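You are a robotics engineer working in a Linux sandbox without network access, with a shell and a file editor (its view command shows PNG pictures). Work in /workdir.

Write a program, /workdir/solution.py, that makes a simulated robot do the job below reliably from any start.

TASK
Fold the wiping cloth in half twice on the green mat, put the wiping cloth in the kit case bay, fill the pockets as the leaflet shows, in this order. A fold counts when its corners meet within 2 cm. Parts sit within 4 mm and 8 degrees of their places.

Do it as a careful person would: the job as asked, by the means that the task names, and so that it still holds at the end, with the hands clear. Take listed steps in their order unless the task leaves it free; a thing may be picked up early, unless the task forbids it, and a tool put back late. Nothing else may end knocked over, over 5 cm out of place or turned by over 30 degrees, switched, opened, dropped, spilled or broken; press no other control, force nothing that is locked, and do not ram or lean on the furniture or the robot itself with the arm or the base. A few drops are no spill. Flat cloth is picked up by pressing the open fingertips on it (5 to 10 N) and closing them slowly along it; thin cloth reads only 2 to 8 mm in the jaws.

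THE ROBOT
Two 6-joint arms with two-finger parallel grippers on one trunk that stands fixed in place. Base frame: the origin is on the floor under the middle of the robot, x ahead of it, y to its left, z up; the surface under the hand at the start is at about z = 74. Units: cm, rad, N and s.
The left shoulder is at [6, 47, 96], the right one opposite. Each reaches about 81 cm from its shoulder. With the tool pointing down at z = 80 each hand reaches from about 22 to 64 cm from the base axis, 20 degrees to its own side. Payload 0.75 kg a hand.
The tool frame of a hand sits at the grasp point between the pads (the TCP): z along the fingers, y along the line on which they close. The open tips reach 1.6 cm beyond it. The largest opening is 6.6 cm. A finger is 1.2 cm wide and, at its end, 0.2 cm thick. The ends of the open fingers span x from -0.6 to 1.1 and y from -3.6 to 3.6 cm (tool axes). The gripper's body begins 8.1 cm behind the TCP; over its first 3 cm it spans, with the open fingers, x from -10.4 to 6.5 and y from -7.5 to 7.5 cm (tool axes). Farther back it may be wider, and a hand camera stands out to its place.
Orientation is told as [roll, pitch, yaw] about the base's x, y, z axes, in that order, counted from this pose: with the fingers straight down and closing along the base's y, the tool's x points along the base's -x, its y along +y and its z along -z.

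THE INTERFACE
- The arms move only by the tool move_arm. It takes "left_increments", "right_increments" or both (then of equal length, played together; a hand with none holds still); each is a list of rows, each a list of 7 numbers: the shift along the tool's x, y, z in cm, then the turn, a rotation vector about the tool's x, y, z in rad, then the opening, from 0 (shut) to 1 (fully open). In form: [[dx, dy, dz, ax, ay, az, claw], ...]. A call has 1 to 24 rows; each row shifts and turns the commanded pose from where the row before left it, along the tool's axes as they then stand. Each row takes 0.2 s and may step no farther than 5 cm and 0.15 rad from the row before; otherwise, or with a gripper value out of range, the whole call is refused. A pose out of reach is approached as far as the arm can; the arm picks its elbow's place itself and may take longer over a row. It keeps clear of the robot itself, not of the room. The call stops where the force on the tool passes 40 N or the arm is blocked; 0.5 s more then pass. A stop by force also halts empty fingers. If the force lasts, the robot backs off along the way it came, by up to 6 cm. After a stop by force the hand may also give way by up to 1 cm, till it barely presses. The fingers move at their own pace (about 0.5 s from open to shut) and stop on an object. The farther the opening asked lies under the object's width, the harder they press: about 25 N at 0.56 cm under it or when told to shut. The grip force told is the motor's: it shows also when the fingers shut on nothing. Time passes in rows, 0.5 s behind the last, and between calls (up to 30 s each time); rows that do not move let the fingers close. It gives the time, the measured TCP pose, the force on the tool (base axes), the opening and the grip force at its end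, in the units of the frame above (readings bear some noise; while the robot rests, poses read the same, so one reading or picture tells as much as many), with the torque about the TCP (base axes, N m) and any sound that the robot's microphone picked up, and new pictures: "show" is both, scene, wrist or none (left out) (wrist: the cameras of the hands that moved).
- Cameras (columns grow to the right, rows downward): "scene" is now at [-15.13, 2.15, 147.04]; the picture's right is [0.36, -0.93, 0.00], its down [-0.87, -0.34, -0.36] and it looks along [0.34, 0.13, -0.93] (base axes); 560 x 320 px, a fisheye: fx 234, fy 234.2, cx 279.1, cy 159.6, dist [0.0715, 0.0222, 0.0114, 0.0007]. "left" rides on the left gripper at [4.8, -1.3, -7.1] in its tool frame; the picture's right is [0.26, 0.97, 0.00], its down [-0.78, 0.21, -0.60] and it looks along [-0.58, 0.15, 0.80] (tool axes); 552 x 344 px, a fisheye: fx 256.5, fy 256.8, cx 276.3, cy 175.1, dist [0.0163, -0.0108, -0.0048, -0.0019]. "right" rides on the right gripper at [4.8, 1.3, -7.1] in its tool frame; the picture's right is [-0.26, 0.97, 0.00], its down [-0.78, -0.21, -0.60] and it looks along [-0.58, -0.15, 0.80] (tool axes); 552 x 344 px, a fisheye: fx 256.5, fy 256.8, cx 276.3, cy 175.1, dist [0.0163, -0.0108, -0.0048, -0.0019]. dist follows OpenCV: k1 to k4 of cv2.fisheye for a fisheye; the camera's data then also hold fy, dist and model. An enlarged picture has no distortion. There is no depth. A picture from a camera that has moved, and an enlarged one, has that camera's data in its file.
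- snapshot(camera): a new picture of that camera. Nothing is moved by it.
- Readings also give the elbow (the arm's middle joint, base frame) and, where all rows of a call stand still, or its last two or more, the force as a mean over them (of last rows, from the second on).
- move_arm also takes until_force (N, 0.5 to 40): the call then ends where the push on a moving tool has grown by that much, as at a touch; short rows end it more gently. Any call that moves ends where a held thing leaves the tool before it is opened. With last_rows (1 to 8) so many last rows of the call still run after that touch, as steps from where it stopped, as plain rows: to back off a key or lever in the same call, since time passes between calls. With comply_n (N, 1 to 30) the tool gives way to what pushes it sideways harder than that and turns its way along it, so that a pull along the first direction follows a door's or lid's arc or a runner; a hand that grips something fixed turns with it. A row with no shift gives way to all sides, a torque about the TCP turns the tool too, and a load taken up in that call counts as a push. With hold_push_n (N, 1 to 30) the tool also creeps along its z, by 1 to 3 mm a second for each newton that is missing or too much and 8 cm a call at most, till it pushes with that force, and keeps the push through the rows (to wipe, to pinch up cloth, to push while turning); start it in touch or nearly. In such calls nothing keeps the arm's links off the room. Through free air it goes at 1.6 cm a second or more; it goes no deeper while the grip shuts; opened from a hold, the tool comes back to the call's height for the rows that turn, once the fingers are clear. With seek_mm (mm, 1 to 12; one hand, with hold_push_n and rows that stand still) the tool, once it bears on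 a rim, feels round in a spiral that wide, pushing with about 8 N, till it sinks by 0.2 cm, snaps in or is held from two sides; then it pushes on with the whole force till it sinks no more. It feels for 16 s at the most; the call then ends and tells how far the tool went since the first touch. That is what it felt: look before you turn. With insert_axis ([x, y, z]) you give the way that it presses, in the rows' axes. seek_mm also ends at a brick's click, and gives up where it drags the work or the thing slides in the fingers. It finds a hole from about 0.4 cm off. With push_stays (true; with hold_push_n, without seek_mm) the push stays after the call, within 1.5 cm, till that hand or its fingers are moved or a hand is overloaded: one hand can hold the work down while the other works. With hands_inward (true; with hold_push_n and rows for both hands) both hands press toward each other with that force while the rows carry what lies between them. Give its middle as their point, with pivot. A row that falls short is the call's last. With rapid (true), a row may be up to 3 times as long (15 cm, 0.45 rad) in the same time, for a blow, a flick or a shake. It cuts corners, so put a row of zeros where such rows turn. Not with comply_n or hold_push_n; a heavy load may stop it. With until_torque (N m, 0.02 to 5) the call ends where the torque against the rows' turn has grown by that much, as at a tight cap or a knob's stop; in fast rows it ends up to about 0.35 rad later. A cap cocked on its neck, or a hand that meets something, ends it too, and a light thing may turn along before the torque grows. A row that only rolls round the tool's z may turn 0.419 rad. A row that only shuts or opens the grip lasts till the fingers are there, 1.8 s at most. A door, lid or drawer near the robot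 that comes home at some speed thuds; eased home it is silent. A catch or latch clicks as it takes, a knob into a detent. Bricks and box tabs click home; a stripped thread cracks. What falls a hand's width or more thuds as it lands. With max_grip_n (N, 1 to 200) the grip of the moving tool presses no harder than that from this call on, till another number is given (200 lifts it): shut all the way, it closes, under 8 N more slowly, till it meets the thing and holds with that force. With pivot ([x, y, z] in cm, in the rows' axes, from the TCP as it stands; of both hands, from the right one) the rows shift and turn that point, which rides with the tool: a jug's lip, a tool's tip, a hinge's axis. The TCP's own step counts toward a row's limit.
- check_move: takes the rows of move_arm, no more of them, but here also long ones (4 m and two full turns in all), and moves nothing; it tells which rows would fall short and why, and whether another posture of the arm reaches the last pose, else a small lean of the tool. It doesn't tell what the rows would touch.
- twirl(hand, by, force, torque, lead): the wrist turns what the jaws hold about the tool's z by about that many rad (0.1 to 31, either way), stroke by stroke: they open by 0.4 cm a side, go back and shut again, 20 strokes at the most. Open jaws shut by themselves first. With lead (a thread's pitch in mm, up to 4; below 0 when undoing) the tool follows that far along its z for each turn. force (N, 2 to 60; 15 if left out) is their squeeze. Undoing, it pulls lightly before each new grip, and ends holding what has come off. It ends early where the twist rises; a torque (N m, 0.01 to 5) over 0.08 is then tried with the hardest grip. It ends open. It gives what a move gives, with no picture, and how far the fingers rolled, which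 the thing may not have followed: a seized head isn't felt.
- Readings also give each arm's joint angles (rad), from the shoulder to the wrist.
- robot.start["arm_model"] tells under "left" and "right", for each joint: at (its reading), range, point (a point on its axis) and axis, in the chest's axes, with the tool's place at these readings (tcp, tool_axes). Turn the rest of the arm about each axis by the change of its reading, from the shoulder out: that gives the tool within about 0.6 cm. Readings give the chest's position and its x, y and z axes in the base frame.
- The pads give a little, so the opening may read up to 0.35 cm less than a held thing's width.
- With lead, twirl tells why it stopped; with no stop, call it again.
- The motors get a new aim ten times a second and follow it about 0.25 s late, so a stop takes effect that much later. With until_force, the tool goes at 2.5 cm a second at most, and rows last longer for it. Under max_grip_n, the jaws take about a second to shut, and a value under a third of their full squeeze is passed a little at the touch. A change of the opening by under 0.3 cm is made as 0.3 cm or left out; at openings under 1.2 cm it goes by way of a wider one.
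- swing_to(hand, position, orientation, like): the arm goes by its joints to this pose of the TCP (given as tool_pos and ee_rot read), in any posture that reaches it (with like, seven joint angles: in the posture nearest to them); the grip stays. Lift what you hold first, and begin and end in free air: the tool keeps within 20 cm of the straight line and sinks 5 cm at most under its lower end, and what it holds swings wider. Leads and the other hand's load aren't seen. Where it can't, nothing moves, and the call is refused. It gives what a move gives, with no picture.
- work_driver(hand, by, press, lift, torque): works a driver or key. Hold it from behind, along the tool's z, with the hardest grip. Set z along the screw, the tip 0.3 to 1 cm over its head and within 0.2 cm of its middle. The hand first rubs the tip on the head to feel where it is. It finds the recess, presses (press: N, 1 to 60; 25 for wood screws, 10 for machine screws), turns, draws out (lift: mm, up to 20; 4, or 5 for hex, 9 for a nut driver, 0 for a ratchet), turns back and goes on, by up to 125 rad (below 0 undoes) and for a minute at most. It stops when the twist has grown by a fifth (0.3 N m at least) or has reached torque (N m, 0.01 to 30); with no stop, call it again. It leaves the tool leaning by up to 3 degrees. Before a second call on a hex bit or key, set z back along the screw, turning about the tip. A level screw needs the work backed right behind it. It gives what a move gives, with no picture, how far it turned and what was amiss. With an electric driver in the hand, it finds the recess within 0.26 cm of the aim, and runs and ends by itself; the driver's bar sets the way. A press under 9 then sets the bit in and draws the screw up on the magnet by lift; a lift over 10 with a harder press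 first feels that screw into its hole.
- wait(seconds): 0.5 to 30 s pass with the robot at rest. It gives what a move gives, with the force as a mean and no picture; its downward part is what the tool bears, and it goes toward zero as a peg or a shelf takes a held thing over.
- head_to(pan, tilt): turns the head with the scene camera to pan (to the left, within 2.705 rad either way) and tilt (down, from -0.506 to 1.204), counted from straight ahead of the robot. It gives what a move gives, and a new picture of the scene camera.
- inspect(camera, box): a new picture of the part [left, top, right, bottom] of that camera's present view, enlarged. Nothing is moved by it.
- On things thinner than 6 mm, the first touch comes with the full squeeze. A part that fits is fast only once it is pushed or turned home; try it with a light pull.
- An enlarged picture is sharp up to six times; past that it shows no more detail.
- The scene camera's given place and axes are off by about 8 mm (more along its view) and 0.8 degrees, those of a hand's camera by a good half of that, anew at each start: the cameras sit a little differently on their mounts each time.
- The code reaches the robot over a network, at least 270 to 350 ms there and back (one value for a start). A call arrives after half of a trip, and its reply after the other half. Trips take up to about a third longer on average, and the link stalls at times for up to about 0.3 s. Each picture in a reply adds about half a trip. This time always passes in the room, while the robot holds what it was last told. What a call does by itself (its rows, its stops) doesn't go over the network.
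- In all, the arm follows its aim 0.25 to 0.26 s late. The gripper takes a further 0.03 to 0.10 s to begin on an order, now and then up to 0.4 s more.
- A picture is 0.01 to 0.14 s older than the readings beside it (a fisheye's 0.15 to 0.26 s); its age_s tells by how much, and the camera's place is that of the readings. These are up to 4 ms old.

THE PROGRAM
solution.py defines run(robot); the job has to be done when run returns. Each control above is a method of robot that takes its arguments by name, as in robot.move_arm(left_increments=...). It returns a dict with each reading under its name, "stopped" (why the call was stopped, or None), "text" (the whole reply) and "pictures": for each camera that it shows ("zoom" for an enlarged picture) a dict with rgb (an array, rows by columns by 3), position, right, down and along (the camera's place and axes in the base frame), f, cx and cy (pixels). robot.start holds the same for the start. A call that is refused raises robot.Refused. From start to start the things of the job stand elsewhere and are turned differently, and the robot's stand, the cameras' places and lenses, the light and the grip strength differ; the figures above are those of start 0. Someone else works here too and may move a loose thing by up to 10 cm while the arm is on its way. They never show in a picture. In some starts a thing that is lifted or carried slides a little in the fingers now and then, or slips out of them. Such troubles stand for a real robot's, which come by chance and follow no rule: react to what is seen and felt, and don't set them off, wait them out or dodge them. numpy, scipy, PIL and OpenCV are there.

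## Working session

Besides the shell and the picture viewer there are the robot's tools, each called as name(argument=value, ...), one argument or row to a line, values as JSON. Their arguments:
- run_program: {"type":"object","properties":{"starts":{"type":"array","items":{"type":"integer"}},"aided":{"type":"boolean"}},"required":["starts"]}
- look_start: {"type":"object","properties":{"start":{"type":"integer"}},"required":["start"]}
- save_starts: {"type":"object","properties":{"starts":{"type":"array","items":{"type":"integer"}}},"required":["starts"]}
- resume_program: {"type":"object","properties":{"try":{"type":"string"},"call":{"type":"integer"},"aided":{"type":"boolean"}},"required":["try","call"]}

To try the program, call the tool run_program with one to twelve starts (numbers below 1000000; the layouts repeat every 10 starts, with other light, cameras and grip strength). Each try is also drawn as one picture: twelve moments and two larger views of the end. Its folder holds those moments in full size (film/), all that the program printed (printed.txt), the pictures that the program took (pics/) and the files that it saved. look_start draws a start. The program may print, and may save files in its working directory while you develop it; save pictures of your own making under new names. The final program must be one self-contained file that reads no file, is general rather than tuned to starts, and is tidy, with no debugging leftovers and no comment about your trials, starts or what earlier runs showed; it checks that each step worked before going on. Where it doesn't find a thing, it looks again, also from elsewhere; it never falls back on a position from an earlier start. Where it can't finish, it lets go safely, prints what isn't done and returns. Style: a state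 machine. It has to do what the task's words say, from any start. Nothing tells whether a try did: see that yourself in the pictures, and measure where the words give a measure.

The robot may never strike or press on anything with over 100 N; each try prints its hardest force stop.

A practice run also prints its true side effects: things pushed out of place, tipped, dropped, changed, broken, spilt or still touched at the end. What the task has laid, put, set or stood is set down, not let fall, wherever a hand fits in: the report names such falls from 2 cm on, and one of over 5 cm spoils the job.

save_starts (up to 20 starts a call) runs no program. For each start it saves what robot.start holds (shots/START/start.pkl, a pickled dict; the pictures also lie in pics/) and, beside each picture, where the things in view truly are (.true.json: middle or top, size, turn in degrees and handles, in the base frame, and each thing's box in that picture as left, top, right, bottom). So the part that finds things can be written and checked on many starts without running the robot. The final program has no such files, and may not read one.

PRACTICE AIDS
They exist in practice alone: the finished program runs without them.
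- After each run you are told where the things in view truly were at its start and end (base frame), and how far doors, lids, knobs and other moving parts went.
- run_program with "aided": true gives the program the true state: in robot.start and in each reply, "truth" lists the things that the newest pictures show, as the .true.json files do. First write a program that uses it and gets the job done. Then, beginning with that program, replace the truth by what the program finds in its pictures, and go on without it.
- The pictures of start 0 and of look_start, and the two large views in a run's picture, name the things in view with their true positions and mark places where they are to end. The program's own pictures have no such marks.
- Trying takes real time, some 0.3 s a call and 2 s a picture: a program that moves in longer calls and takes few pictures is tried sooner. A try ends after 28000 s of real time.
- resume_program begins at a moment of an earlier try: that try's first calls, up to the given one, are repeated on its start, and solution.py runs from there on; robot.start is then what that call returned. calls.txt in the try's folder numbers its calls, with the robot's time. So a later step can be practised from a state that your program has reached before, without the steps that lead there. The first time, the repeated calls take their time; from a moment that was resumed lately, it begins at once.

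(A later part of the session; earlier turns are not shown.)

```bash
cd /workdir; cat src/50_parts.py
```

```text
# ---------------------------------------------------------------- the parts and how they look

PALE, BLACK, GREY, GLASS = (190, 190, 185), (40, 40, 36), (102, 103, 103), (145, 168, 184)
GREEN, BLUE, TEAL = (37, 84, 40), (32, 52, 96), (39, 100, 101)
RED, BROWN, ORANGE, YELLOW = (108, 33, 28), (62, 43, 30), (140, 72, 29), (198, 168, 38)


class Part:
    """A stack of round layers (top, radius, rounding of its upper rim, colour), or a box of one layer.

    Its frame has the origin in the middle of its foot and z along its axis."""

    def __init__(self, name, pocket, hold, key, layers, sides=None):
        self.name, self.pocket, self.hold = name, np.array([*pocket, 0]), hold
        self.key, self.layers, self.sides, self.height = key, layers, sides, layers[-1][0]
        if sides:
            self.section, along = polygon_edges(rectangle(STILL, 0, *sides), 12)
            self.normals = np.cross(along, UP)
        else:
            self.section = self.normals = np.array([toward(angle) for angle in np.arange(48) * np.pi / 24])
        self.radius = layers[0][1] * norm(self.section).max()
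        self.pose = None

    @property
    def stands(self):
        return self.pose.R[2, 2] > 0.9

    def key_height(self):
        return next((low + layer[0]) / 2 for low, layer in self.spans() if layer[3] is self.key)

    def spans(self):
        return zip([0] + [layer[0] for layer in self.layers], self.layers)

    def width(self, direction):
        return np.ptp(self.section @ direction) * self.layers[0][1]

    def hull(self):
        """Points that enclose the part, in its frame."""
        return np.concatenate([self.section[::4] * self.layers[0][1] + UP * z for z in np.linspace(0, self.height, 5)])

    def hides(self, points, eye):
        """Which of these points of its own frame the part hides from the eye."""
        hidden = np.zeros(len(points), bool)
        for low, (top, radius, rounding, _) in self.spans():
            for z in np.linspace(low, top - rounding, 4):
                share = (z - points[:, 2]) / (eye[2] - points[:, 2])
                crossing = points + (eye - points) * share[:, None]
                inside = (crossing @ self.normals.T < radius * (self.section * self.normals).sum(1) - 0.06).all(1)
                hidden |= inside & (share > 1e-3) & (share < 1)
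        return hidden

    def outline(self, eye):
        """The edges that show from the eye, as points and tangents in the part's frame."""
        points, tangents = [], []

        def rim(ring, z, rounding, sign, shown):
            middle = ring - self.normals * rounding + UP * (z - sign * rounding)
            sight = unit(eye - middle)
            outward = unit(self.normals * abs(sight[:, 2:]) + sign * UP * abs((sight * self.normals).sum(1))[:, None])
            points.append((middle + outward * rounding)[shown])
            tangents.append(np.cross(UP, self.normals)[shown])

        for low, (top, radius, rounding, _) in self.spans():
            ring = self.section * radius
            facing = ((eye - ring) * self.normals).sum(1) > 0
            rim(ring, low, 0.0 if low else 0.08, -1, facing == (eye[2] > low))
            if rounding:
                rim(ring, top, rounding, 1, (facing != (eye[2] > top)) | bool(self.sides))
            for k in np.flatnonzero(facing != np.roll(facing, 1)):
                crease = np.linalg.lstsq(self.normals[[k - 1, k]], (ring * self.normals).sum(1)[[k - 1, k]], None)[0]
                heights = np.arange(low + 0.2, top - rounding, 0.35)
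                points.append(crease + heights[:, None] * UP)
                tangents.append(np.tile(UP, (len(heights), 1)))
        points, tangents = np.concatenate(points), np.concatenate(tangents)
        shown = ~self.hides(points, eye)
        return points[shown], tangents[shown]

    def surface(self, eye):
        """Points of the faces that show from the eye, with their colours and the share of the view that they fill."""
        points, colours, weights = [], [], []
        for low, (top, radius, _, colour) in self.spans():
            ring, normals = self.section[::3] * radius, self.normals[::3]
            heights = np.arange(low + 0.3, top, 0.7)
            faces = [(ring + UP * z, normals, 0.7 * norm(ring[1] - ring[0])) for z in heights]
            if top == self.height:
                faces += [(ring * share + UP * top, UP, share * norm(ring[1]) * 0.4 * norm(ring[1] - ring[0]))
                          for share in (0.4, 0.8)]
            for face, normal, area in faces:
                points.append(face)
                colours.append(np.tile(colour, (len(face), 1)))
                weights.append(area * np.clip((unit(eye - face) * normal).sum(1) - 0.25, 0, 1)
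                               * (0.4 if colour is PALE else 1))
        points, colours, weights = map(np.concatenate, (points, colours, weights))
        shown = (weights > 0) & ~self.hides(points, eye)
        return points[shown], colours[shown], weights[shown] / weights[shown].sum()


def kit_parts():
    """The parts in the order of the leaflet, with their pockets in the case's frame and the fingertips' height."""
    return [
        Part("air duster can", (-9.17, 12.6), 4.8, GREEN,
             [(3.32, 2.0, 0, GREEN), (7.1, 2.03, 0, GREEN), (7.7, 2.0, 0.25, GREEN), (9.6, 1.68, 0.15, PALE)]),
        Part("swab tube", (-2.96, 12.6), 4.8, BLUE,
             [(2.95, 1.2, 0, BLUE), (6.37, 1.23, 0, BLUE), (6.87, 1.2, 0, BLUE), (8.4, 1.24, 0.2, PALE)]),
        Part("solvent bottle", (3.06, 12.6), 4.0, RED,
             [(2.75, 1.7, 0, PALE), (5.85, 1.73, 0, RED), (6.4, 1.7, 0.25, PALE), (8.4, 0.9, 0.12, RED)]),
        Part("grease stick", (9.07, 12.6), 4.2, YELLOW,
             [(2.4, 1.35, 0, BROWN), (5.17, 1.38, 0, BROWN), (5.55, 1.35, 0, BROWN), (7.4, 1.39, 0.2, YELLOW)]),
        Part("wipes box", (-9.17, 7.18), 3.6, TEAL, [(5.8, 1.0, 0.08, TEAL)], (4.4, 2.8)),
        Part("ferrule cleaner", (-2.96, 7.18), 3.8, ORANGE, [(6.0, 1.0, 0.3, ORANGE), (8.0, 0.6, 0.12, GREY)]),
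        Part("eye loupe", (3.06, 7.18), 3.1, BLACK, [(4.8, 1.45, 0.3, BLACK), (5.1, 1.15, 0.08, GLASS)]),
        Part("dust cap pot", (9.07, 7.18), 3.1, RED,
             [(1.7, 1.75, 0, RED), (3.7, 1.78, 0, RED), (3.97, 1.75, 0, RED), (5.0, 1.79, 0.2, PALE)])]


def tone(rgb):
    """Two hues and a brightness, scaled by how much light and shade change them."""
    logs = np.log(np.asarray(rgb, np.float32) + 14)
    return np.stack([(logs[..., 0] - logs[..., 1]) / 0.28, (logs[..., 2] - logs[..., 1]) / 0.32,
                     logs.max(-1) / 0.55], -1)


def likeness(tones, colour):
    return np.exp(-((tones - tone(colour)) ** 2).sum(-1) / 2)


def placed(points, pose):
    return pose.p + points @ pose.R.T


def seen_from(pose, point):
    return (point - pose.p) @ pose.R


def relative(frame, pose):
    return Pose(seen_from(frame, pose.p), frame.R.T @ pose.R)


def composed(frame, pose):
    return Pose(placed(pose.p, frame), frame.R @ pose.R)


def shifts_within(reach, step, axes=(AHEAD, LEFT)):
    steps = np.arange(-round(reach / step), round(reach / step) + 1) * step
    return np.stack(np.meshgrid(*[steps] * len(axes)), -1).reshape(-1, len(axes)) @ np.array(axes)


class Matcher:
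    """Compares a picture with the looks of things at supposed poses."""

    def __init__(self, view, point, blur):
        self.view = view
        self.scale = norm(view.project(point + view.pose.R[:, 0] * 0.1) - view.project(point)) * 10
        self.roots = np.sqrt(cv2.GaussianBlur(view.rgb, (0, 0), 0.7))
        self.tones = tone(cv2.GaussianBlur(view.rgb, (0, 0), 1.0))
        sigma = max(1.0, blur * self.scale)
        soft = cv2.GaussianBlur(self.roots, (0, 0), sigma)
        self.slopes = np.stack(np.gradient(soft, axis=(1, 0)), -1) * sigma * 2.5

    def pick(self, image, points):
        pixels = np.rint(self.view.project(points)).astype(int)
        inside = ((pixels >= 0) & (pixels < image.shape[1::-1])).all(-1)
        pixels[~inside] = 0
        return image[pixels[..., 1], pixels[..., 0]], inside

    def normals(self, points, tangents):
        return unit(self.view.project(points + 0.02 * tangents) - self.view.project(points))[:, ::-1] * [1, -1]

    def edge_scores(self, points, tangents, shifts):
        """How well these edges show, from 0 to 1, under each shift."""
        normals = self.normals(points, tangents)
        slopes, inside = self.pick(self.slopes, points + shifts[:, None])
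        across = norm((slopes * normals[:, None]).sum(-1))
        along = norm((slopes * (normals[:, ::-1] * [1, -1])[:, None]).sum(-1))
        rise = np.maximum(across - 1.5 * along, 0)
        return np.where(inside, rise / (rise + 1.0), 0.3).mean(1)

    def search(self, part, poses, shifts):
        """The best score, from 0 to 1, and pose among these poses, each under all the shifts."""
        best = (0.0, poses[0])
        for pose in poses:
            eye = seen_from(pose, self.view.pose.p)
            points, colours, weights = part.surface(eye)
            tones, inside = self.pick(self.tones, placed(points, pose) + shifts[:, None])
            colour = np.where(inside, likeness(tones, colours), 0.3) @ weights
            likely = np.flatnonzero(colour >= 0.6 * colour.max())
            points, tangents = part.outline(eye)
            edges = self.edge_scores(placed(points, pose), tangents @ pose.R.T, shifts[likely])
            scores = np.sqrt(colour[likely] * edges)
            if scores.max() > best[0]:
                best = (scores.max(), Pose(pose.p + shifts[likely[scores.argmax()]], pose.R))
        return best

    def trace(self, points, tangents, reach):
        """The nearest clear edge across each model edge: its pixel, its normal and a weight that is 0 for none."""
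        pixels, normals = self.view.project(points), self.normals(points, tangents)
        span = max(2.0, reach * self.scale)
        offsets = np.arange(-span - 3, span + 3.1, 0.5)
        grid = (pixels[:, None] + normals[:, None] * offsets[:, None]).astype(np.float32)
        strips = cv2.remap(self.roots, grid[..., 0], grid[..., 1], cv2.INTER_LINEAR, borderMode=cv2.BORDER_REPLICATE)
        rise = norm(ndimage.gaussian_filter1d(strips, 2, axis=1, order=1)) * 7
        peaks = (rise == ndimage.maximum_filter1d(rise, 5, axis=1)) & (abs(offsets) <= span)
        best = np.argmax(peaks * np.sqrt(rise) * np.exp(-(offsets / span) ** 2), 1)
        before, peak, after = (rise[np.arange(len(points)), best + k] for k in (-1, 0, 1))
        offset = offsets[best] + 0.25 * (before - after) / np.minimum(before - 2 * peak + after, -1e-9)
        inside = ((pixels > 3) & (pixels < np.array(self.roots.shape[1::-1]) - 4)).all(1)
        return pixels + normals * offset[:, None], normals, np.clip(peak - 0.3, 0, 1) * inside * (best > 0)

    def refine(self, outline, pose, freedoms, reaches=(0.25, 0.12, 0.06)):
        """Fits a pose to the picture's edges. Returns it with the share of the outline that agrees.

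        outline(pose) gives points and tangents in the thing's frame. A freedom is a shift and a turn, as large as
        may be expected."""
        freedoms = np.array(freedoms, float)
        moved = lambda x: Pose(pose.p + x @ freedoms[:, :3], turn(x @ freedoms[:, 3:]) @ pose.R)
        unknowns = np.zeros(len(freedoms))
        for reach in reaches:
            now = moved(unknowns)
            points, tangents = outline(now)
            edges, normals, weights = self.trace(placed(points, now), tangents @ now.R.T, reach)
            misses = lambda x: ((self.view.project(placed(points, moved(x))) - edges) * normals).sum(1)
            slack = max(0.6, reach * self.scale / 4)
            soften = lambda miss: weights * np.sign(miss) * np.sqrt(np.log1p((miss / slack) ** 2))
            unknowns = least_squares(lambda x: np.r_[soften(misses(x)), x], unknowns, max_nfev=10).x
        return moved(unknowns), np.mean((weights > 0.1) & (abs(misses(unknowns)) < 2 * slack))

    def fit(self, part, pose, freedoms):
        return self.refine(lambda now: part.outline(seen_from(now, self.view.pose.p)), pose, freedoms)


def sliding(shift, spin, rise=0.0):
    """The freedoms of a thing that stands on a level face."""
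    return np.diag([shift, shift, rise, 0, 0, spin])[[0, 1, 2, 5]]


def standing(part, point):
    """The poses to try for a part that stands at this point."""
    return [Pose(at(point, TABLE), rz(yaw)) for yaw in np.arange(0, np.pi, np.pi / 14 if part.sides else np.pi)]


def laid(part, point, yaw, roll=0.0):
    """The pose of a part that lies with its key layer over this point and its top toward yaw."""
    R = rz(yaw) @ ry(np.pi / 2) @ rz(roll)
    return Pose(at(point, TABLE + part.width(R[2]) / 2) - R[:, 2] * part.key_height(), R)


def lying(part, point):
    """The poses to try for a part that lies at this point."""
    if part.sides:
        return [laid(part, point, yaw, roll) for yaw in np.arange(14) * np.pi / 14 for roll in (0, np.pi / 2)]
    return [laid(part, point, yaw) for yaw in np.arange(28) * np.pi / 14]


def spot_part(matcher, part, grid, poses_at):
    """The best few (score, pose) for a part, from the patches of its key colour within this level grid."""
    height = placed(UP * part.key_height(), poses_at(part, STILL)[0])[2] - TABLE
    tones, inside = matcher.pick(matcher.tones, grid + UP * height)
    step = norm(grid[1, 0] - grid[0, 0])
    alike = likeness(tones, part.key) * inside
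    patches = ndimage.gaussian_filter(alike, 0.8 / step) - ndimage.gaussian_filter(alike, 3.0 / step)
    peaks = np.argwhere((patches == ndimage.maximum_filter(patches, int(3 / step))) & (patches > 0.08))
    found = [matcher.search(part, poses_at(part, grid[i, j]), shifts_within(3, 0.3))
             for i, j in sorted(peaks, key=lambda peak: -patches[tuple(peak)])[:8]]
    return sorted(found, key=lambda each: -each[0])


# ---------------------------------------------------------------- the case

Bay = namedtuple("Bay", "centre entry to_edge to_wall")


class Case:
    """The kit case. Its frame has the origin under its middle and y toward the foam."""

    WIDTH, LENGTH, RIM, WALL, FOAM, FOAM_EDGE, DEPTH, PLAY = 25.6, 32.4, 4.0, 0.5, 3.6, 4.1, 2.4, 0.1
    BAY_CENTRE, BAY_SIDES = np.array([0.0, -5.9, 0.0]), np.array([24.4, 19.4, 0.0])

    def __init__(self, parts):
        self.parts, self.empty = parts, list(parts)
        self.pose = self.home = None

    def seat(self, part):
        """The pose of the part in its pocket."""
        return composed(self.pose, Pose(part.pocket + UP * (self.FOAM - self.DEPTH), np.eye(3)))

    def contents(self):
        return [(part, self.seat(part)) for part in self.parts if part not in self.empty]

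    def bay(self):
        """The bay's middle, the way into it from the mat, and how far its edge and the case's wall lie before it."""
        entry = max((*self.pose.R.T[:2], *-self.pose.R.T[:2]), key=lambda axis: axis @ -LEFT)
        centre, entry = at(placed(self.BAY_CENTRE, self.pose), 0), toward(heading(entry))
        return Bay(centre, entry, abs(entry @ self.pose.R) @ self.BAY_SIDES / 2,
                   ((centre - self.corners(0)) @ entry).max())

    def mouth(self, part):
        """The middle of the part's pocket at the top of the foam."""
        return placed(part.pocket + UP * self.FOAM, self.pose)

    def covers(self, point):
        return all(abs(seen_from(self.pose, point)[:2]) < [self.WIDTH / 2, self.LENGTH / 2])

    def corners(self, z):
        return placed(rectangle(UP * z, 0, self.WIDTH, self.LENGTH), self.pose)

    def outline(self):
        """The mouths of the empty pockets and the foam's edge, as points and tangents in the case's frame."""
        points = [part.pocket + part.section * part.layers[0][1] + part.normals * self.PLAY for part in self.empty]
        tangents = [np.cross(UP, part.normals) for part in self.empty]
        points.append(np.linspace([-11, self.FOAM_EDGE, 0], [11, self.FOAM_EDGE, 0], 40))
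        tangents.append(np.tile(AHEAD, (40, 1)))
        return np.concatenate(points) + UP * self.FOAM, np.concatenate(tangents)

    def spot(self, view, centre):
        """The rough pose at which the blue rim runs round the foam and the bay."""
        step = 0.5
        grid = level_grid(at(centre, TABLE + self.RIM), 0, 80, 80, step)
        blue = sample(cv2.GaussianBlur(blue_mask(view).astype(np.float32), (0, 0), 2), view.project(grid))
        window = level_grid(STILL, 0, 46, 46, step)
        best = (-np.inf, None)
        for yaw in np.arange(0, 2 * np.pi, 0.04):
            x, y, _ = np.moveaxis(window @ rz(yaw), -1, 0)
            outside = np.maximum(abs(x) - self.WIDTH / 2, abs(y) - self.LENGTH / 2)
            pattern = np.select([abs(outside + 0.3) < 0.5, (outside < -1) & (y > self.FOAM_EDGE + 0.5), outside < -1,
                                 (outside > 0.7) & (outside < 2.2)], [1.0, -0.3, 0.05, -0.15])
            scores = cv2.matchTemplate(blue, pattern.astype(np.float32), cv2.TM_CCORR)
            if scores.max() > best[0]:
                i, j = np.array(np.unravel_index(scores.argmax(), scores.shape)) + len(window) // 2
                best = (scores.max(), Pose(at(grid[i, j], TABLE), rz(yaw)))
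        return best[1]
```

```bash
cd /workdir; cat src/60_grips.py src/70_moves.py
```

```text
# ---------------------------------------------------------------- planning grips

class Block:
    """A convex obstacle, bounded by planes that are given as outward normals and points on them."""

    def __init__(self, normals, points):
        self.normals = unit(normals)
        self.offsets = (self.normals * points).sum(1)

    def distance(self, points):
        return (points @ self.normals.T - self.offsets).max(-1).min()


def part_block(part, pose):
    normals = np.r_[part.normals[::4], [UP, -UP]] @ pose.R.T
    return Block(normals, placed(np.r_[part.section[::4] * part.layers[0][1], [UP * part.height, STILL]], pose))


def case_block(case):
    corners = case.corners(case.RIM)
    return Block(np.r_[np.cross(np.roll(corners, -1, 0) - corners, UP), [UP]], np.r_[corners, corners[:1]])


def room_blocks(case):
    """The wall on the left, the robot's stand, and the cards that stand behind the mat and the case."""
    card = [-1.0, 0.0, 0.36]
    corners = case.corners(0)
    return [Block([-LEFT], [[0, 73, 0]]), Block([AHEAD, UP], [[18, 0, 83]]),
            Block([card, LEFT, -LEFT], [[63, 12, TABLE]] * 2 + [[0, corners[:, 1].max() + 12, 0]]),
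            Block([card, LEFT], [[max(61, corners[:, 0].max()), 12, TABLE]])]


def box_points(low, high):
    axes = [np.linspace(a, b, int((b - a) / 2) + 2) for a, b in zip(low, high)]
    return np.stack(np.meshgrid(*axes), -1).reshape(-1, 3)


def hand_points(arm, gap):
    """Points that fill the fingers, the crossbar, the camera, its mount and the wrist, in the tool's frame."""
    fingers = [(x * min(0.6 + 0.4 * back, 3.4), side * (gap / 2 + y * min(0.25 + 0.4 * back, 2.6)), TIP - back)
               for back in range(10) for x in (-1, -0.4, 0.4, 1) for y in (0, 1) for side in (-1, 1)]
    return np.concatenate([fingers, box_points((-2.2, -7.5, -10), (2.2, 7.5, -7.6)),
                           box_points((3, -1.3, -10.5), (6.5, 1.3, -7.1)) - LEFT * arm.side * 1.3,
                           box_points((-10.4, -2.6, -15), (-3, 2.6, -9.5)), box_points((-3.5, -3, -21), (4, 3, -11))])


def clearance(points, pose, blocks):
    points = placed(points, pose)
    return min(block.distance(points) for block in blocks)


def between(begin, end, count=8):
    spin = turn_of(end.R @ begin.R.T)
    return [Pose(begin.p + (end.p - begin.p) * t, turn(spin * t) @ begin.R) for t in np.linspace(0, 1, count)]


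def grip_on(part, yaw, lean):
    """The tool's pose in the part's frame, with the fingers closing square to its axis.

    A hand that leans far, to reach a distant part, takes it with the very tips."""
    R = tilt(toward(yaw), lean) @ rz(yaw) @ TOOL_DOWN
    height, beyond_axis = part.hold + 1.0, 1.0
    if not part.stands:
        beyond_axis = min(1.0, part.width(part.pose.R[2]) / 2 - 0.45)
    elif lean > 0.8:
        height, beyond_axis = height + 0.2, 0.4
    return Pose(UP * height - R[:, 2] * (TIP - beyond_axis), R)


def backed(pose, height=SAFE_HEIGHT):
    """The pose drawn back along the fingers until their tips are at this height."""
    return Pose(pose.p + pose.R[:, 2] * ((height - pose.p[2]) / pose.R[2, 2] - TIP), pose.R)


def grip_options(arm, part, pose, yaws, lean, spare, blocks):
    """The (cost, yaw, tool pose) of each usable grip on the part at this pose, the best first."""
    options = []
    for yaw in yaws:
        tool = composed(pose, grip_on(part, yaw, lean))
        if tool.R[2, 2] > -0.55 or abs(tool.R[2, 1]) > 0.1:
            continue
        margin = min(arm.margin(each) for each in (tool, raised(tool, 11), backed(tool)))
        if margin < 0.02:
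            continue
        points = hand_points(arm, min(part.width(toward(yaw + np.pi / 2)) + spare, FULL_GAP))
        room = min(clearance(points, each, blocks) for each in between(tool, backed(tool), 4) + [raised(tool, 4)])
        if room > 0.4 and placed(points, tool)[:, 2].min() > TABLE + 0.1:
            wrist = arm.inverse(tool)[3:]
            options.append((2 / min(room, 3) + 0.05 / min(margin, 0.25) + 0.15 * norm(wrist[::2]), yaw, tool))
    return sorted(options, key=lambda option: option[0])


def carrying_path(arm, part, grip, begin, end, blocks):
    """The lowest clear way for a held part from one tool pose to another, straight or by a bend; or None."""
    points = np.r_[hand_points(arm, 2 * part.radius), seen_from(grip, part.hull())]
    for bend in (0, 10):
        for lift in range(4, 16):
            path = between(raised(begin, lift), raised(end, max(3, lift + begin.p[2] - end.p[2])), 12)
            path = [Pose(p - toward(arm.bearing(p)) * bend * np.sin(t), R)
                    for t, (p, R) in zip(np.linspace(0, np.pi, 12), path)]
            angles = np.array([arm.inverse(pose) for pose in path])
            if min(arm.margin(pose) for pose in path) < 0 or abs(np.diff(angles, axis=0)).max() > 0.7:
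                break
            rooms = [clearance(points, pose, blocks) for pose in path]
            if min(rooms[1:-1]) > min(2.5, rooms[0], rooms[-1]) and min(rooms) > 1.5:
                return path
    return None


Transfer = namedtuple("Transfer", "arm part grip end path")


def plan_transfer(arm, part, target, blocks, rim=()):
    """A grip that suits the part both where it is and at the target, with the way between; or None."""
    plans = []
    leans = [*np.arange(0, 0.75, 0.1), 0.78, 0.84, 0.9, 0.96]
    if target.R[2, 2] < 0.5:
        leans = [sign * (np.pi / 2 + slant) for slant in (0, -0.3, 0.3, -0.55, 0.55, -0.8, 0.8) for sign in (1, -1)]
    for rank, lean in enumerate(leans):
        for yaws in ([(0, np.pi), (np.pi / 2, -np.pi / 2)] if part.sides else [np.arange(24) * np.pi / 12]):
            takes = grip_options(arm, part, part.pose, yaws, lean, TAKING_ROOM, [*blocks, *rim])
            puts = grip_options(arm, part, target, yaws, lean, LEAVING_ROOM, blocks) if takes else []
            plans += [(take[0] + put[0] + 0.2 * rank, grip_on(part, take[1], lean), take[2], put[2])
                      for take in takes[:6] for put in puts[:6]]
        if plans and min(plan[0] for plan in plans) < 0.2 * rank + 2:
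            break
    for _, grip, begin, end in sorted(plans, key=lambda plan: plan[0])[:40]:
        path = carrying_path(arm, part, grip, begin, end, [*blocks, *rim])
        if path:
            return Transfer(arm, part, grip, end, path)
    return None


# ---------------------------------------------------------------- finding parts and pockets

def silhouette(view, part, pose):
    mask = np.zeros(view.rgb.shape[:2], np.uint8)
    cv2.fillConvexPoly(mask, cv2.convexHull(view.project(placed(part.hull(), pose)).astype(np.int32)), 1)
    return mask > 0


def find_parts(view, grid, parts, poses_at, known):
    """Looks for these parts on this patch of the table, beside the known (part, pose) pairs.

    Sets the poses of those that it finds, and returns them."""
    matcher = Matcher(view, grid.mean((0, 1)), 0.15)
    candidates = [(score, part, pose) for part in parts for score, pose in spot_part(matcher, part, grid, poses_at)]
    found, taken = [], np.zeros(view.rgb.shape[:2], bool)
    for part, pose in known:
        taken |= silhouette(view, part, pose)
    for score, part, pose in sorted(candidates, key=lambda each: -each[0]):
        mask = silhouette(view, part, pose)
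        if score > 0.42 and part not in found and (mask & taken).sum() < 0.6 * mask.sum():
            part.pose = matcher.fit(part, pose, sliding(0.4, 0.2))[0]
            note('   found', part.name, poses_at.__name__, round(score, 2), part.pose.p) if len(parts) < 3 else 0  # dev
            found.append(part)
            taken |= mask
    return found


def view_of(rig, grid, arm=None):
    """An enlarged picture of this patch of the table and of what stands on it."""
    corners = grid[[0, 0, -1, -1], [0, -1, 0, -1]]
    return rig.zoom(np.r_[corners, corners + UP * 10], arm)


def find_case(rig, case):
    """Finds the case with the scene camera."""
    for pan, centre, span in ((-0.3, [46, -33], 52), (-0.6, [46, -38], 70)):
        centre = at(centre, TABLE)
        rig.aim_head(pan)
        view = rig.zoom(rectangle(centre + UP * 2, 0, span, span))
        case.pose = case.spot(view, centre)
        matcher = Matcher(view, centre, 0.1)
        if fit_case(matcher, case, [], sliding(1.0, 0.05), (0.9, 0.5, 0.25, 0.12)) > 0.6:
            return matcher
    raise Trouble("the kit case is not in view")


def fit_case(matcher, case, covers, freedoms, reaches):
    """Fits the case's pose to the edges that its contents and these (part, pose) pairs leave in view."""
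    points, tangents = case.outline()
    world, eye = placed(points, case.pose), matcher.view.pose.p
    shown = matcher.pick(matcher.roots, world)[1]
    for part, pose in case.contents() + covers:
        shown &= ~part.hides(seen_from(pose, world) * [0.85, 0.85, 1], seen_from(pose, eye))
    require(shown.sum() > 8, "the pockets are not in view")
    case.pose, agreement = matcher.refine(lambda _: (points[shown], tangents[shown]), case.pose, freedoms, reaches)
    return agreement


def sight(rig, arm, part):
    """Measures a resting part's pose with the hand's camera."""
    view = rig.zoom(np.concatenate(placed(part.hull(), part.pose) + shifts_within(2, 2)[:, None]), arm)
    middle = placed(UP * part.hold, part.pose)
    matcher = Matcher(view, middle, 0.08)
    turns = np.linspace(-0.3, 0.3, 7) if part.sides or not part.stands else [0.0]
    poses = [Pose(middle + rz(yaw) @ (part.pose.p - middle), rz(yaw) @ part.pose.R) for yaw in turns]
    score, pose = matcher.search(part, poses, shifts_within(2, 0.12))
    pose, agreement = matcher.fit(part, pose, sliding(0.5, 0.2, 0.3))
    mark(rig, 'sight', part, score, agreement, pose.p - part.pose.p)  # dev
    require(score > 0.36 and agreement > 0.35, f"the {part.name} is not where it was seen")
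    part.pose = pose


def pose_in_hand(view, tool, part, held):
    """The part's pose in the tool's frame, as this picture from the hand's camera shows it."""
    matcher, coarse = Matcher(view, tool.p, 0.04), Matcher(view, tool.p, 0.1)

    def fitted(start):
        pose, agreement = matcher.refine(lambda now: part.outline(seen_from(now, view.pose.p)), start,
                                         np.diag([0.3, 0.3, 0.3, 0.05, 0.05, 0.05]), (0.4, 0.25, 0.12, 0.06))
        return matcher.search(part, [pose], STILL[None])[0] + agreement / 2, pose

    score, pose = fitted(composed(tool, held))
    scores = [score]  # dev
    for angle, shift, good in ((0.24, 0.9, np.inf), (0.7, 2.2, 0.85)):
        if score < good:
            poses = [composed(Pose(tool.p, tool.R @ ry(each)), held) for each in np.linspace(-angle, angle, 11)]
            other = fitted(coarse.search(part, poses, shifts_within(shift, shift / 10, tool.R.T[::2]))[1])
            scores.append(other[0])  # dev
            if other[0] > score + 0.05:
                score, pose = other
    new = relative(tool, pose); note('   held', np.round(scores, 2), new.p, new.p - held.p, np.degrees(turn_of(new.R @ held.R.T)))  # dev
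    return relative(tool, pose)


# ---------------------------------------------------------------- handling parts

def rest(rig, arm):
    """Takes the hand up and to its own side, out of the way of the other hand and of the scene camera."""
    rig.move({arm: arm.swing(arm.upright([26, 60 * arm.side, 102], 0.3 * arm.side))})


def inverted(pose):
    return relative(pose, Pose(STILL, np.eye(3)))


class Grasp:
    """A part in a hand, from the picking up to the letting go."""

    def __init__(self, rig, transfer):
        self.rig, self.transfer, self.arm, self.part = rig, transfer, transfer.arm, transfer.part
        self.width = self.part.width(unit(at(transfer.grip.R[:, 1], 0)))
        self.held = None

    @property
    def pose(self):
        """Where the part is."""
        return composed(self.arm.pose, self.held)

    @property
    def holds(self):
        return self.held is not None and self.arm.opening == 0 and abs(self.arm.gap - self.width) < 0.6

    def move(self, path, step, still=1):
        self.rig.move({self.arm: path}, step, still)
        require(self.held is None or self.holds, f"the {self.part.name} slipped from the fingers")

    def tool_for(self, pose):
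        return composed(pose, inverted(self.held))

    def look(self, also=()):
        """Measures how the part sits in the fingers. Returns the picture, which shows these points too."""
        view = self.rig.zoom(np.array([*placed(self.part.hull() * [1.7, 1.7, 1.2] - UP * 1.2, self.pose), *also]),
                             self.arm)
        mark(self.rig, 'held', self.part)  # dev
        self.held = pose_in_hand(view, self.arm.tool_in(view), self.part, self.held)
        keep(self.rig, held=self.held)  # dev
        return view

    def take(self):
        rig, arm, part = self.rig, self.arm, self.part
        tool = lambda: composed(part.pose, self.transfer.grip)
        top = placed(part.hull(), part.pose)[:, 2].max()
        rig.move({arm: arm.swing(backed(tool(), SAFE_HEIGHT + 5)) + [backed(tool())]}, still=2,
                 opening=min(self.width + TAKING_ROOM, FULL_GAP))
        sight(rig, arm, part)
        self.move([backed(tool(), top + 2)], 2, still=2)
        if top + 3.5 < SAFE_HEIGHT:
            sight(rig, arm, part)
        self.move([backed(tool(), top + 0.3)], 1)
        self.move([tool()], 1)
        rig.settle({arm: tool()}, 0.25, 2)
        rig.grip([arm], [self.width + 0.6, 0, 0, 0], may_stop=True)
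        held = relative(arm.pose, part.pose)
        self.held = Pose(held.p * [1, 0, 1], held.R)
        note('   gap', arm.gap, round(self.width, 2), (arm.pose.p - tool().p) @ tool().R)  # dev
        require(self.holds, f"the fingers missed the {part.name}")

    def carry(self):
        path = self.transfer.path
        self.move(path[:1], 1.5)
        self.rig.settle({self.arm: path[0]}, 1, 1)
        self.look()
        self.move(path[1:], 2.5, still=2)

    def release(self, room):
        arm = self.arm
        opening = min(self.width + room, FULL_GAP)
        self.held = None
        self.rig.grip([arm], [min(self.width + 0.45, opening), opening, opening], may_stop=True)
        self.move([backed(arm.pose, max(SAFE_HEIGHT, arm.tip[2]))], 1.2, still=0)
        self.move([backed(arm.pose, max(SAFE_HEIGHT + 6, arm.tip[2]))], 4, still=0)

    def set_down(self, spot):
        """Lowers the part until it stands, or lies, at this spot, and lets go."""
        self.look()
        R = self.pose.R
        rest_axis = np.argmax(abs(R[2])) if self.part.sides or R[2, 2] > 0.7 else None
        up = unit(at(R[2], 0)) if rest_axis is None else np.eye(3)[rest_axis] * np.sign(R[2, rest_axis])
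        R = turn(np.cross(R @ up, UP)) @ R
        goal = Pose(at(spot, TABLE - (self.part.hull() @ R[2]).min()), R)
        for height, step in ((1.6, 1.5), (0.7, 0.5), (0.2, 0.3)):
            self.move([raised(self.tool_for(goal), height)], step)
        self.rig.grip([self.arm], [0.0] * 6, hold_push_n=2, **downward([self.arm]))
        note('   down', self.pose.p - goal.p, np.degrees(turn_of(self.pose.R @ R.T)))  # dev
        require(self.pose.p[2] < goal.p[2] + 1.0, f"the {self.part.name} does not come down on the mat")
        self.part.pose = Pose(at(self.pose.p, goal.p[2]), R)
        self.release(TAKING_ROOM)


class Insertion:
    """Brings a held part into its pocket, by the hand's camera and then by feel."""

    def __init__(self, grasp, case):
        self.grasp, self.case, self.rig, self.arm, self.part = grasp, case, grasp.rig, grasp.arm, grasp.part
        yaw = heading(relative(case.pose, grasp.pose).R[:, 0])
        self.yaw = np.round(yaw / np.pi) * np.pi if self.part.sides else yaw

    @property
    def mouth(self):
        return self.case.mouth(self.part)

    @property
    def height(self):
        """How far the part's foot is above the foam."""
        return (self.grasp.pose.p - self.mouth)[2]

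    def fit_pocket(self, view, shift, spin, reaches):
        lever = self.mouth - self.case.pose.p
        freedoms = ([np.r_[np.cross(lever, axis), axis] for axis in np.diag([0.01, 0.01, spin])]
                    + [np.r_[axis, STILL] for axis in np.eye(3) * shift])
        covers = [(self.part, composed(self.arm.tool_in(view), self.grasp.held))]
        before = self.mouth  # dev
        agreement = fit_case(Matcher(view, self.mouth, reaches[0] / 10), self.case, covers, freedoms, reaches)
        keep(self.rig, held=self.grasp.held, case=self.case.pose); mark(self.rig, 'pocket', self.part, agreement, self.mouth - before, 'miss', self.grasp.pose.p - self.mouth)  # dev
        require(agreement > 0.3, f"the pocket of the {self.part.name} is not in view")

    def look(self):
        view = self.grasp.look(rectangle(self.mouth, heading(self.case.pose.R[:, 0]), 13, 13))
        self.fit_pocket(view, 0.3, 0.02, (0.4, 0.2, 0.1, 0.06))

    def hover(self, height, aside, step):
        """Holds the part upright over its pocket. Coming from one side keeps the joints' friction the same."""
        foot = self.mouth + UP * height + left_of(toward(self.arm.bearing(self.mouth))) * aside
        self.grasp.move([self.grasp.tool_for(Pose(foot, self.case.pose.R @ rz(self.yaw)))], step, still=2)

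    def miss(self):
        return at(self.mouth - toward(self.arm.bearing(self.mouth)) * 0.05 - self.grasp.pose.p, 0)

    def centre(self, height, step=0.4):
        pose = self.arm.pose
        self.grasp.move([Pose(pose.p + self.miss() + UP * (height - self.height), pose.R)], step, still=2)
        note('   centre', height, -self.miss(), round(self.height, 2))  # dev

    def push(self, force, rows, **options):
        self.rig.grip([self.arm], [0.0] * rows, hold_push_n=force, may_stop=True, **downward([self.arm]), **options)
        note('   push', force, options, -self.miss(), round(self.height, 2), self.arm.force)  # dev

    def enter(self):
        """One try to get the foot into the pocket. True if it sank in."""
        self.hover(4.5, 1.0, 1.5)
        self.hover(2.2, 0.35, 0.8)
        self.look()
        self.hover(1.4, 0.12, 0.5)
        self.centre(0.9)
        self.centre(0.6)
        self.look()
        for height in (0.45, 0.35, 0.25, 0.15):
            self.centre(height)
            if norm(self.miss()) < 0.05:
                break
        self.centre(-0.8, 0.25)
        if self.height > -0.45:
            self.push(3, 5)
        if self.height > -0.6:
            self.push(6, 4, seek_mm=4)
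        for _ in range(4):
            before = self.height
            self.push(5, 8)
            if self.height > before - 0.1 or self.height < 0.1 - self.case.DEPTH:
                break
        self.grasp.look()
        note('   in', -self.miss(), round(self.height, 2))  # dev
        return self.height < 0.6 - self.case.DEPTH

    def restore_case(self):
        """Draws the case back by the seated part, as far as the feeling round has dragged it from its place."""
        self.case.pose = Pose(self.case.pose.p - self.miss(), self.case.pose.R)
        drift = at(self.mouth - placed(self.part.pocket, self.case.home), 0)
        if norm(drift) > 1.0:
            pose = self.arm.pose
            self.grasp.move([Pose(pose.p - unit(drift) * min(norm(drift), 2.0), pose.R)], 0.3, still=2)
            self.case.pose = Pose(self.case.pose.p + at(self.arm.pose.p - pose.p, 0), self.case.pose.R)
            self.push(4, 5)
            note('   drift', drift, self.arm.pose.p - pose.p)  # dev

    def run(self):
        self.fit_pocket(self.rig.snapshot(self.arm), 0.7, 0.03, (0.9, 0.5, 0.25, 0.12))
        require(any(self.enter() for _ in range(3)), f"the {self.part.name} does not go into its pocket")
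        self.restore_case()
        self.case.empty.remove(self.part)
        self.grasp.release(LEAVING_ROOM)
```

```bash
cd /workdir; cat src/80_job.py; cat dev/spy.py dev/base.py
```

```text
# ---------------------------------------------------------------- the job

class Job:
    """The state machine. Each state does one step, checks it and returns the next state, or None at the end."""

    TRIES = 4
    # Where the left hand stands parts for the right one, and the patches (head pan, middle, size) that hold parts.
    STAGES = [np.array([x, 0.0, TABLE]) for x in (34, 45)]
    PATCHES = ((0.6, (49, 40), (66, 50)), (0.0, (46, 2), (56, 48)), (-0.3, (46, -32), (56, 40)))

    def __init__(self, robot):
        self.robot, self.rig = robot, Rig(robot)
        self.case = Case(kit_parts())
        self.mat = self.cloth = self.spine = self.transfer = self.grasp = None
        self.folds, self.stowed = 0, False
        self.tries = Counter()

    def run(self):
        state = self.calibrate
        while state:
            try:
                note('STATE', state.__name__, len(self.robot.log), self.transfer.part.name if self.transfer else '')  # dev
                state = state()
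            except (Trouble, self.robot.Refused) as trouble:
                print(f"{state.__name__}: {trouble}")
                note('TROUBLE', state.__name__, trouble)  # dev
                state = self.recover()
        undone = (["fold the cloth twice"] * (self.folds < 2) + ["put the cloth in the bay"] * (not self.stowed)
                  + [f"seat the {part.name}" for part in self.case.empty])
        print("Not done: " + "; ".join(undone) if undone else "The job is done.")

    def may_try(self, *step):
        self.tries[step] += 1
        return self.tries[step] <= self.TRIES

    def recover(self):
        """Frees the hands and takes them away, then goes on from a fresh look."""
        for _ in range(3):
            try:
                self.free_hands()
                break
            except (Trouble, self.robot.Refused) as trouble:
                print(f"recover: {trouble}")
                note('TROUBLE recover', trouble)  # dev
        self.tries["trouble"] += 1
        if self.tries["trouble"] > 5 * self.TRIES:
            return None
        return self.calibrate if self.case.home is None else self.choose_part if self.stowed else self.assess_cloth

    def free_hands(self):
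        rig, grasp = self.rig, self.grasp
        if not self.stowed:
            return abandon_cloth(rig)
        if grasp and grasp.holds:
            spot = self.free_stage(grasp.part)
            grasp.move([raised(grasp.arm.pose, max(0, SAFE_HEIGHT + 1 - grasp.pose.p[2]))], 1.5)
            grasp.move([Pose(grasp.arm.pose.p + at(spot - grasp.pose.p, 0), grasp.arm.pose.R)], 2.5)
            grasp.set_down(spot)
        elif grasp:
            grasp.release(TAKING_ROOM)
        self.grasp = None
        for arm in rig.arms:
            rest(rig, arm)

    def calibrate(self):
        if not self.may_try("calibrate"):
            return None
        self.mat = calibrate(self.rig)
        park(self.rig, self.rig.arms)
        find_case(self.rig, self.case)
        self.case.home = self.case.pose
        return self.assess_cloth

    # ------------------------------------------------------------ the cloth

    def strip_place(self):
        """Where the strip lies for the second fold, with room for the flat right hand beside the case."""
        return np.array([43.2, max(5.5, self.case.corners(0)[:, 1].max() + 23.3), 0.0])

    def packet_place(self):
        """Where the folded cloth lies before it is drawn into the bay."""
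        bay = self.case.bay()
        place = bay.centre - bay.entry * (bay.to_wall + 25.7)
        return place + left_of(bay.entry) * (np.clip(place[0], 36, 47) - place[0])

    def assess_cloth(self):
        """Tells from the cloth's outline what has been done to it, and what comes next."""
        self.rig.aim_head(0)
        cloth = Cloth(self.rig, self.mat, 60) if self.folds < 2 else Cloth(self.rig, self.mat - LEFT * 16, 60, width=84)
        if self.case.covers(cloth.centre):
            return self.check_bay
        cloth = self.cloth = Cloth(self.rig, cloth.centre, cloth.length + 14, 0.2 + 0.2 * (cloth.folds == 2))
        assessed(self)  # dev
        if cloth.folds is None:
            print("The cloth lies in no shape that can be folded on.")
            return None
        self.folds = cloth.folds
        if self.folds == 0:
            return self.fold_first
        self.spine = cloth.axis(self.spine)
        if self.folds == 1:
            aligned = self.spine @ LEFT > np.cos(0.13) and norm(cloth.centre - self.strip_place()) < 2.5
            return self.fold_second if aligned and cloth.length > 30.5 else self.align_strip
        faces_bay = self.lead() @ self.case.bay().entry > np.cos(0.25)
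        return self.stow_cloth if faces_bay and norm(cloth.centre - self.packet_place()) < 5 else self.turn_packet

    def lead(self):
        """The side of the folded cloth that leads into the bay: that of the second fold."""
        return left_of(self.spine)

    def fold_first(self):
        if not self.may_try("first fold"):
            return None
        self.spine = -AHEAD
        fold_by_hanging(self.rig, self.cloth, (self.cloth.centre[1] + self.strip_place()[1]) / 2)
        return self.assess_cloth

    def align_strip(self):
        if self.may_try("align strip"):
            slide_strip(self.rig, self.cloth, self.spine, self.strip_place())
            self.spine = LEFT
            return self.assess_cloth
        return self.fold_second

    def fold_second(self):
        if not self.may_try("second fold"):
            return None
        fold_by_turning(self.rig, self.cloth)
        return self.assess_cloth

    def turn_packet(self):
        if self.may_try("turn packet"):
            angle = wrap(heading(self.case.bay().entry) - heading(self.lead()))
            twist(self.rig, self.rig.left, self.cloth.centre, self.packet_place(), angle)
            self.spine = rz(angle) @ self.spine
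            return self.assess_cloth
        return self.stow_cloth

    def stow_cloth(self):
        if not self.may_try("stow cloth"):
            return None
        find_case(self.rig, self.case)
        draw_into_bay(self.rig, self.cloth, self.case.bay())
        return self.check_bay

    def check_bay(self):
        """Sees whether the cloth lies within the bay, and slides it to the bay's middle if it does not."""
        rig, case = self.rig, self.case
        find_case(rig, case)
        cloth = Cloth(rig, case.bay().centre, 36, 1.0)
        stowed(self, cloth)  # dev
        require(cloth.area > 100 and case.covers(cloth.centre), "the cloth does not lie in the case")
        beyond = abs(seen_from(case.pose, cloth.points) - Case.BAY_CENTRE) - Case.BAY_SIDES / 2
        if beyond[:, :2].max() > 1.2 and self.may_try("settle cloth"):
            shift = case.bay().centre - cloth.centre
            twist(rig, rig.right, cloth.centre + unit(shift) * 4, case.bay().centre + unit(shift) * 4, 0.0, 1.1)
            rest(rig, rig.right)
            return self.check_bay
        self.stowed = True
        rest(rig, rig.left)
        return self.choose_part

    # ------------------------------------------------------------ the parts

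    def survey(self):
        """Looks for the loose parts: first standing, then lying, and at last from the left hand's camera."""
        rig, missing, views = self.rig, list(self.case.empty), []

        def search(view, grid, poses_at):
            known = self.case.contents() + [(part, part.pose) for part in self.case.empty if part not in missing]
            for part in find_parts(view, grid, missing, poses_at, known) if missing else ():
                missing.remove(part)

        for pan, centre, sides in self.PATCHES:
            if missing:
                grid = level_grid(at(centre, TABLE), 0, *sides, 0.4)
                rig.aim_head(pan)
                views.append((view_of(rig, grid), grid))
                search(*views[-1], standing)
        for view, grid in views:
            search(view, grid, lying)
        for centre in ((36, 36), (58, 32), (58, 52), (34, 8)) if missing == self.case.empty else ():
            if missing == self.case.empty:
                grid = level_grid(at(centre, TABLE), 0, 32, 32, 0.4)
                rig.move({rig.left: rig.left.swing(rig.left.upright(at(centre, 104) - AHEAD * 10, 0))}, still=3)
                view = view_of(rig, grid, rig.left)
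                search(view, grid, standing)
                search(view, grid, lying)
                rest(rig, rig.left)
        return [part for part in self.case.empty if part not in missing]

    def obstacles(self, part):
        loose = [(other, other.pose) for other in self.case.empty if other is not part and other.pose]
        return [part_block(*each) for each in loose + self.case.contents()] + room_blocks(self.case)

    def free_stage(self, part):
        room = lambda spot: min(block.distance(spot[None] + UP) for block in self.obstacles(part))
        return max(self.STAGES, key=lambda spot: min(room(spot), 6))

    def good_lies(self, part, upright):
        """Poses in which the part would lie so that a hand can stand it up."""
        trial = copy.copy(part)
        for arm in self.rig.arms:
            for angle in (2.3, 2.0, 1.7):
                R = rz(arm.bearing(upright.p) + angle * arm.side - heading(part.pose.R[:, 2])) @ part.pose.R
                trial.pose = Pose(at(upright.p, part.pose.p[2]) - R[:, 2] * part.key_height(), R)
                if plan_transfer(arm, trial, upright, self.obstacles(part)):
                    yield trial.pose

    def plan(self, part):
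        """Sets the part's next transfer: into its pocket, else upright onto the mat, else into a better lie."""
        left, right = self.rig.arms
        spot = self.free_stage(part)
        upright = Pose(spot, rz(right.bearing(spot) + np.pi / 2))
        choices = [(right, self.case.seat(part), self.seat_part)] if part.stands else []
        if not part.stands or norm(part.pose.p - spot) > 3:
            choices += [(left, upright, self.stage_part), (right, upright, self.stage_part)]
        if not part.stands:
            choices += [(arm, lie, self.stage_part) for lie in self.good_lies(part, upright) for arm in (left, right)]
        for arm, target, state in choices:
            if arm is left or part.pose.p[1] < 12:
                self.transfer = plan_transfer(arm, part, target, self.obstacles(part), [case_block(self.case)])
                if self.transfer:
                    return state
        return None

    def choose_part(self):
        """Takes on the first part of the leaflet that is found and can be reached."""
        if not self.case.empty:
            return self.check_pockets
        for part in sorted(self.survey(), key=lambda part: norm(part.pose.p - self.STAGES[0]) > 8):
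            state = self.tries["part", part] < 2 * self.TRIES and self.plan(part)
            if state:
                self.tries["part", part] += 1
                return state
            note('   noplan', part.name, part.pose.p)  # dev
        return self.choose_part if self.may_try("survey") else None

    def stage_part(self):
        grasp = self.grasp = Grasp(self.rig, self.transfer)
        grasp.take()
        grasp.carry()
        grasp.set_down(composed(self.transfer.end, inverted(self.transfer.grip)).p)
        rest(self.rig, grasp.arm)
        self.grasp = None
        return grasp.part.stands and self.plan(grasp.part) or self.choose_part

    def seat_part(self):
        grasp = self.grasp = Grasp(self.rig, self.transfer)
        grasp.take()
        grasp.carry()
        Insertion(grasp, self.case).run()
        seated(self, grasp.part)  # dev
        rest(self.rig, grasp.arm)
        self.grasp = None
        return self.choose_part

    def check_pockets(self):
        """Looks at the filled case, and goes back for any part that is not in its pocket."""
        case = self.case
        self.rig.aim_head(-0.3)
        matcher = Matcher(self.rig.zoom(np.r_[case.corners(0), case.corners(11)]), case.pose.p, 0.1)
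        scores = {part: matcher.search(part, [pose], shifts_within(1.6, 0.1))[0] for part, pose in case.contents()}
        note('FINAL', np.round(list(scores.values()), 2))  # dev
        case.empty = [part for part in case.parts if scores[part] < 0.15]
        for part in case.empty:
            part.pose = None
        return self.choose_part if case.empty and self.may_try("check pockets") else None


def run(robot):
    Job(robot).run()


import os, pickle, time, traceback
np.set_printoptions(precision=2, suppress=True, linewidth=220)
_out = []
def note(*a):
    if not _out: _out.append(open('log.txt', 'w', buffering=1))
    print(*a, file=_out[0])
TRUTH = {}
NO = int(os.getcwd().split('start')[-1].split('_')[0]) if 'start' in os.getcwd() else 0
class Spy:
    def __init__(s, robot):
        s._r = robot; s.start = robot.start; s.Refused = robot.Refused; s.log = []; s._upd(robot.start); s.t0 = time.time()
        pickle.dump(robot.start, open('start.pkl', 'wb'))
    def _upd(s, r):
        for t in r.get('truth') or []: TRUTH[t['name']] = t
    def __getattr__(s, name):
        def f(**kw):
            t = time.time(); r = getattr(s._r, name)(**kw); s._upd(r)
            s.log.append(dict(n=len(s.log) + 1, name=name, kw=kw, wall=time.time() - t, r={k: v for k, v in r.items() if k != 'pictures'},
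                              pics={c: {a: b for a, b in p.items() if a != 'rgb'} for c, p in (r.get('pictures') or {}).items()}))
            if r.get('stopped') or 'out of reach' in r['text']:
                note('   !!', len(s.log), name, r.get('stopped'), [l for l in r['text'].split('\n') if 'out of reach' in l])
            return r
        return f
    def save(s): pickle.dump(s.log, open('log.pkl', 'wb'))
def state(rig, tag, arms=None):
    for a in arms or rig.arms:
        P = a.pose
        note(len(rig.robot.log), tag, a.name[0], P.p, 'tilt', np.degrees(P.R[:2, 2]).round(1), 'F', a.force, 'Tx %.2f' % (P.R.T @ a.torque)[0], 'gap', a.gap, a.squeeze)
def run(robot):
    spy = Spy(robot)
    try: main(spy)
    except Exception: note(traceback.format_exc()); print(traceback.format_exc()[-600:])
    finally: spy.save(); note('wall', time.time() - spy.t0)
OPT=dict(ax=0,advance=.55,inset=4.5,hem=3.0,top=10.7)
NAMES=[p.name for p in kit_parts()]
STATE={}
def calibrated(rig,mat,ag,ag2):
    note('mat',mat*[1,1,57.3],round(ag,2),round(ag2,2),'rise',round(rig.left.rise,2),'dq',*[np.degrees(a.error[6:]) for a in rig.arms])
    pickle.dump((mat,rig.scene_error,[(a.error,a.rise) for a in rig.arms]),open('cal.pkl','wb'))
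def spread(C):
    D=norm(C[:,None]-C[None])
    return 'pairs %s diag %s max %.1f'%(np.array([D[0,3],D[1,2],D[0,1],D[2,3]]).round(1),np.array([D[0,2],D[1,3]]).round(1),D.max())
def tell(rig,tag):
    t=TRUTH.get('wiping cloth')
    if not t: note('##',len(rig.robot.log),tag); return np.zeros((4,3))
    C=np.array(t['own_corners']); note('##',len(rig.robot.log),tag,t['own_corners'],t['lies_open'],t['top_z'],spread(C)); return C
def probe(rig,tag,c,w=40):
    if OPT.get('quiet'): return np.zeros((4,3))
    rig.zoom(rectangle(at(c,75),0,w,w)); return tell(rig,tag)
def flap(rig,tag,c,w=20):
    C=probe(rig,tag,c,w); note('FLAP',tag,*((C[[1,2]]-rig.right.tip)@rig.right.pose.R),rig.right.gap,rig.left.gap)
def rel(C,yaw=0): return ((C-at(C.mean(0),74))@rz(yaw)).round(1).tolist()
def assessed(job):
    c=job.cloth; t=job.tries
    tag='twisted' if t['turn packet',] else 'fold2' if t['second fold',] else 'turned' if t['align strip',] else 'fold1' if t['first fold',] else 'start'
    C=tell(job.rig,tag); s='seen %s %.1f %.1f %.2f yaw %.2f'%(c.centre[:2],c.length,c.width,c.area/c.length/c.width,heading(c.axis(AHEAD)))
    if tag in('fold1','turned'): note('MISS1',(C[3]-C[0])[:2].round(1),(C[2]-C[1])[:2].round(1),s)
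    elif tag=='fold2': note('MISS2',rel(C),spread(C),'off',(C[[1,2]].mean(0)-C[[0,3]].mean(0)).round(1),s)
    elif tag=='twisted': note('MISST',rel(C,heading(job.case.bay().entry)),spread(C),s)
    else: note(s)
def stowed(job,c):
    C=tell(job.rig,'bay'); B=job.case.bay(); note('MISS3',rel(C,heading(B.entry)),spread(C),'seen',(c.centre-B.centre)@rz(heading(B.entry)),round(c.length,1),round(c.width,1),'case',job.case.pose.p-job.case.home.p)
def mark(rig,tag,part=None,*a):
    k=NAMES.index(part.name) if part else ''
    note('##',len(rig.robot.log),'%s%s'%(tag,k),*[round(x,2) if isinstance(x,float) else x for x in a])
def keep(rig,**k):
    STATE[len(rig.robot.log)]={a:tuple(b) for a,b in k.items()}; pickle.dump(STATE,open('state.pkl','wb'))
def seated(job,part):
    if TRUTH: job.rig.zoom(rectangle(job.case.mouth(part),0,10,10),job.rig.right); t=TRUTH[part.name]; mark(job.rig,'done',part,t['centre'],t['tilt'],t['foot_top_z'],'case',TRUTH['kit case']['centre'],TRUTH['kit case']['yaw'])
```

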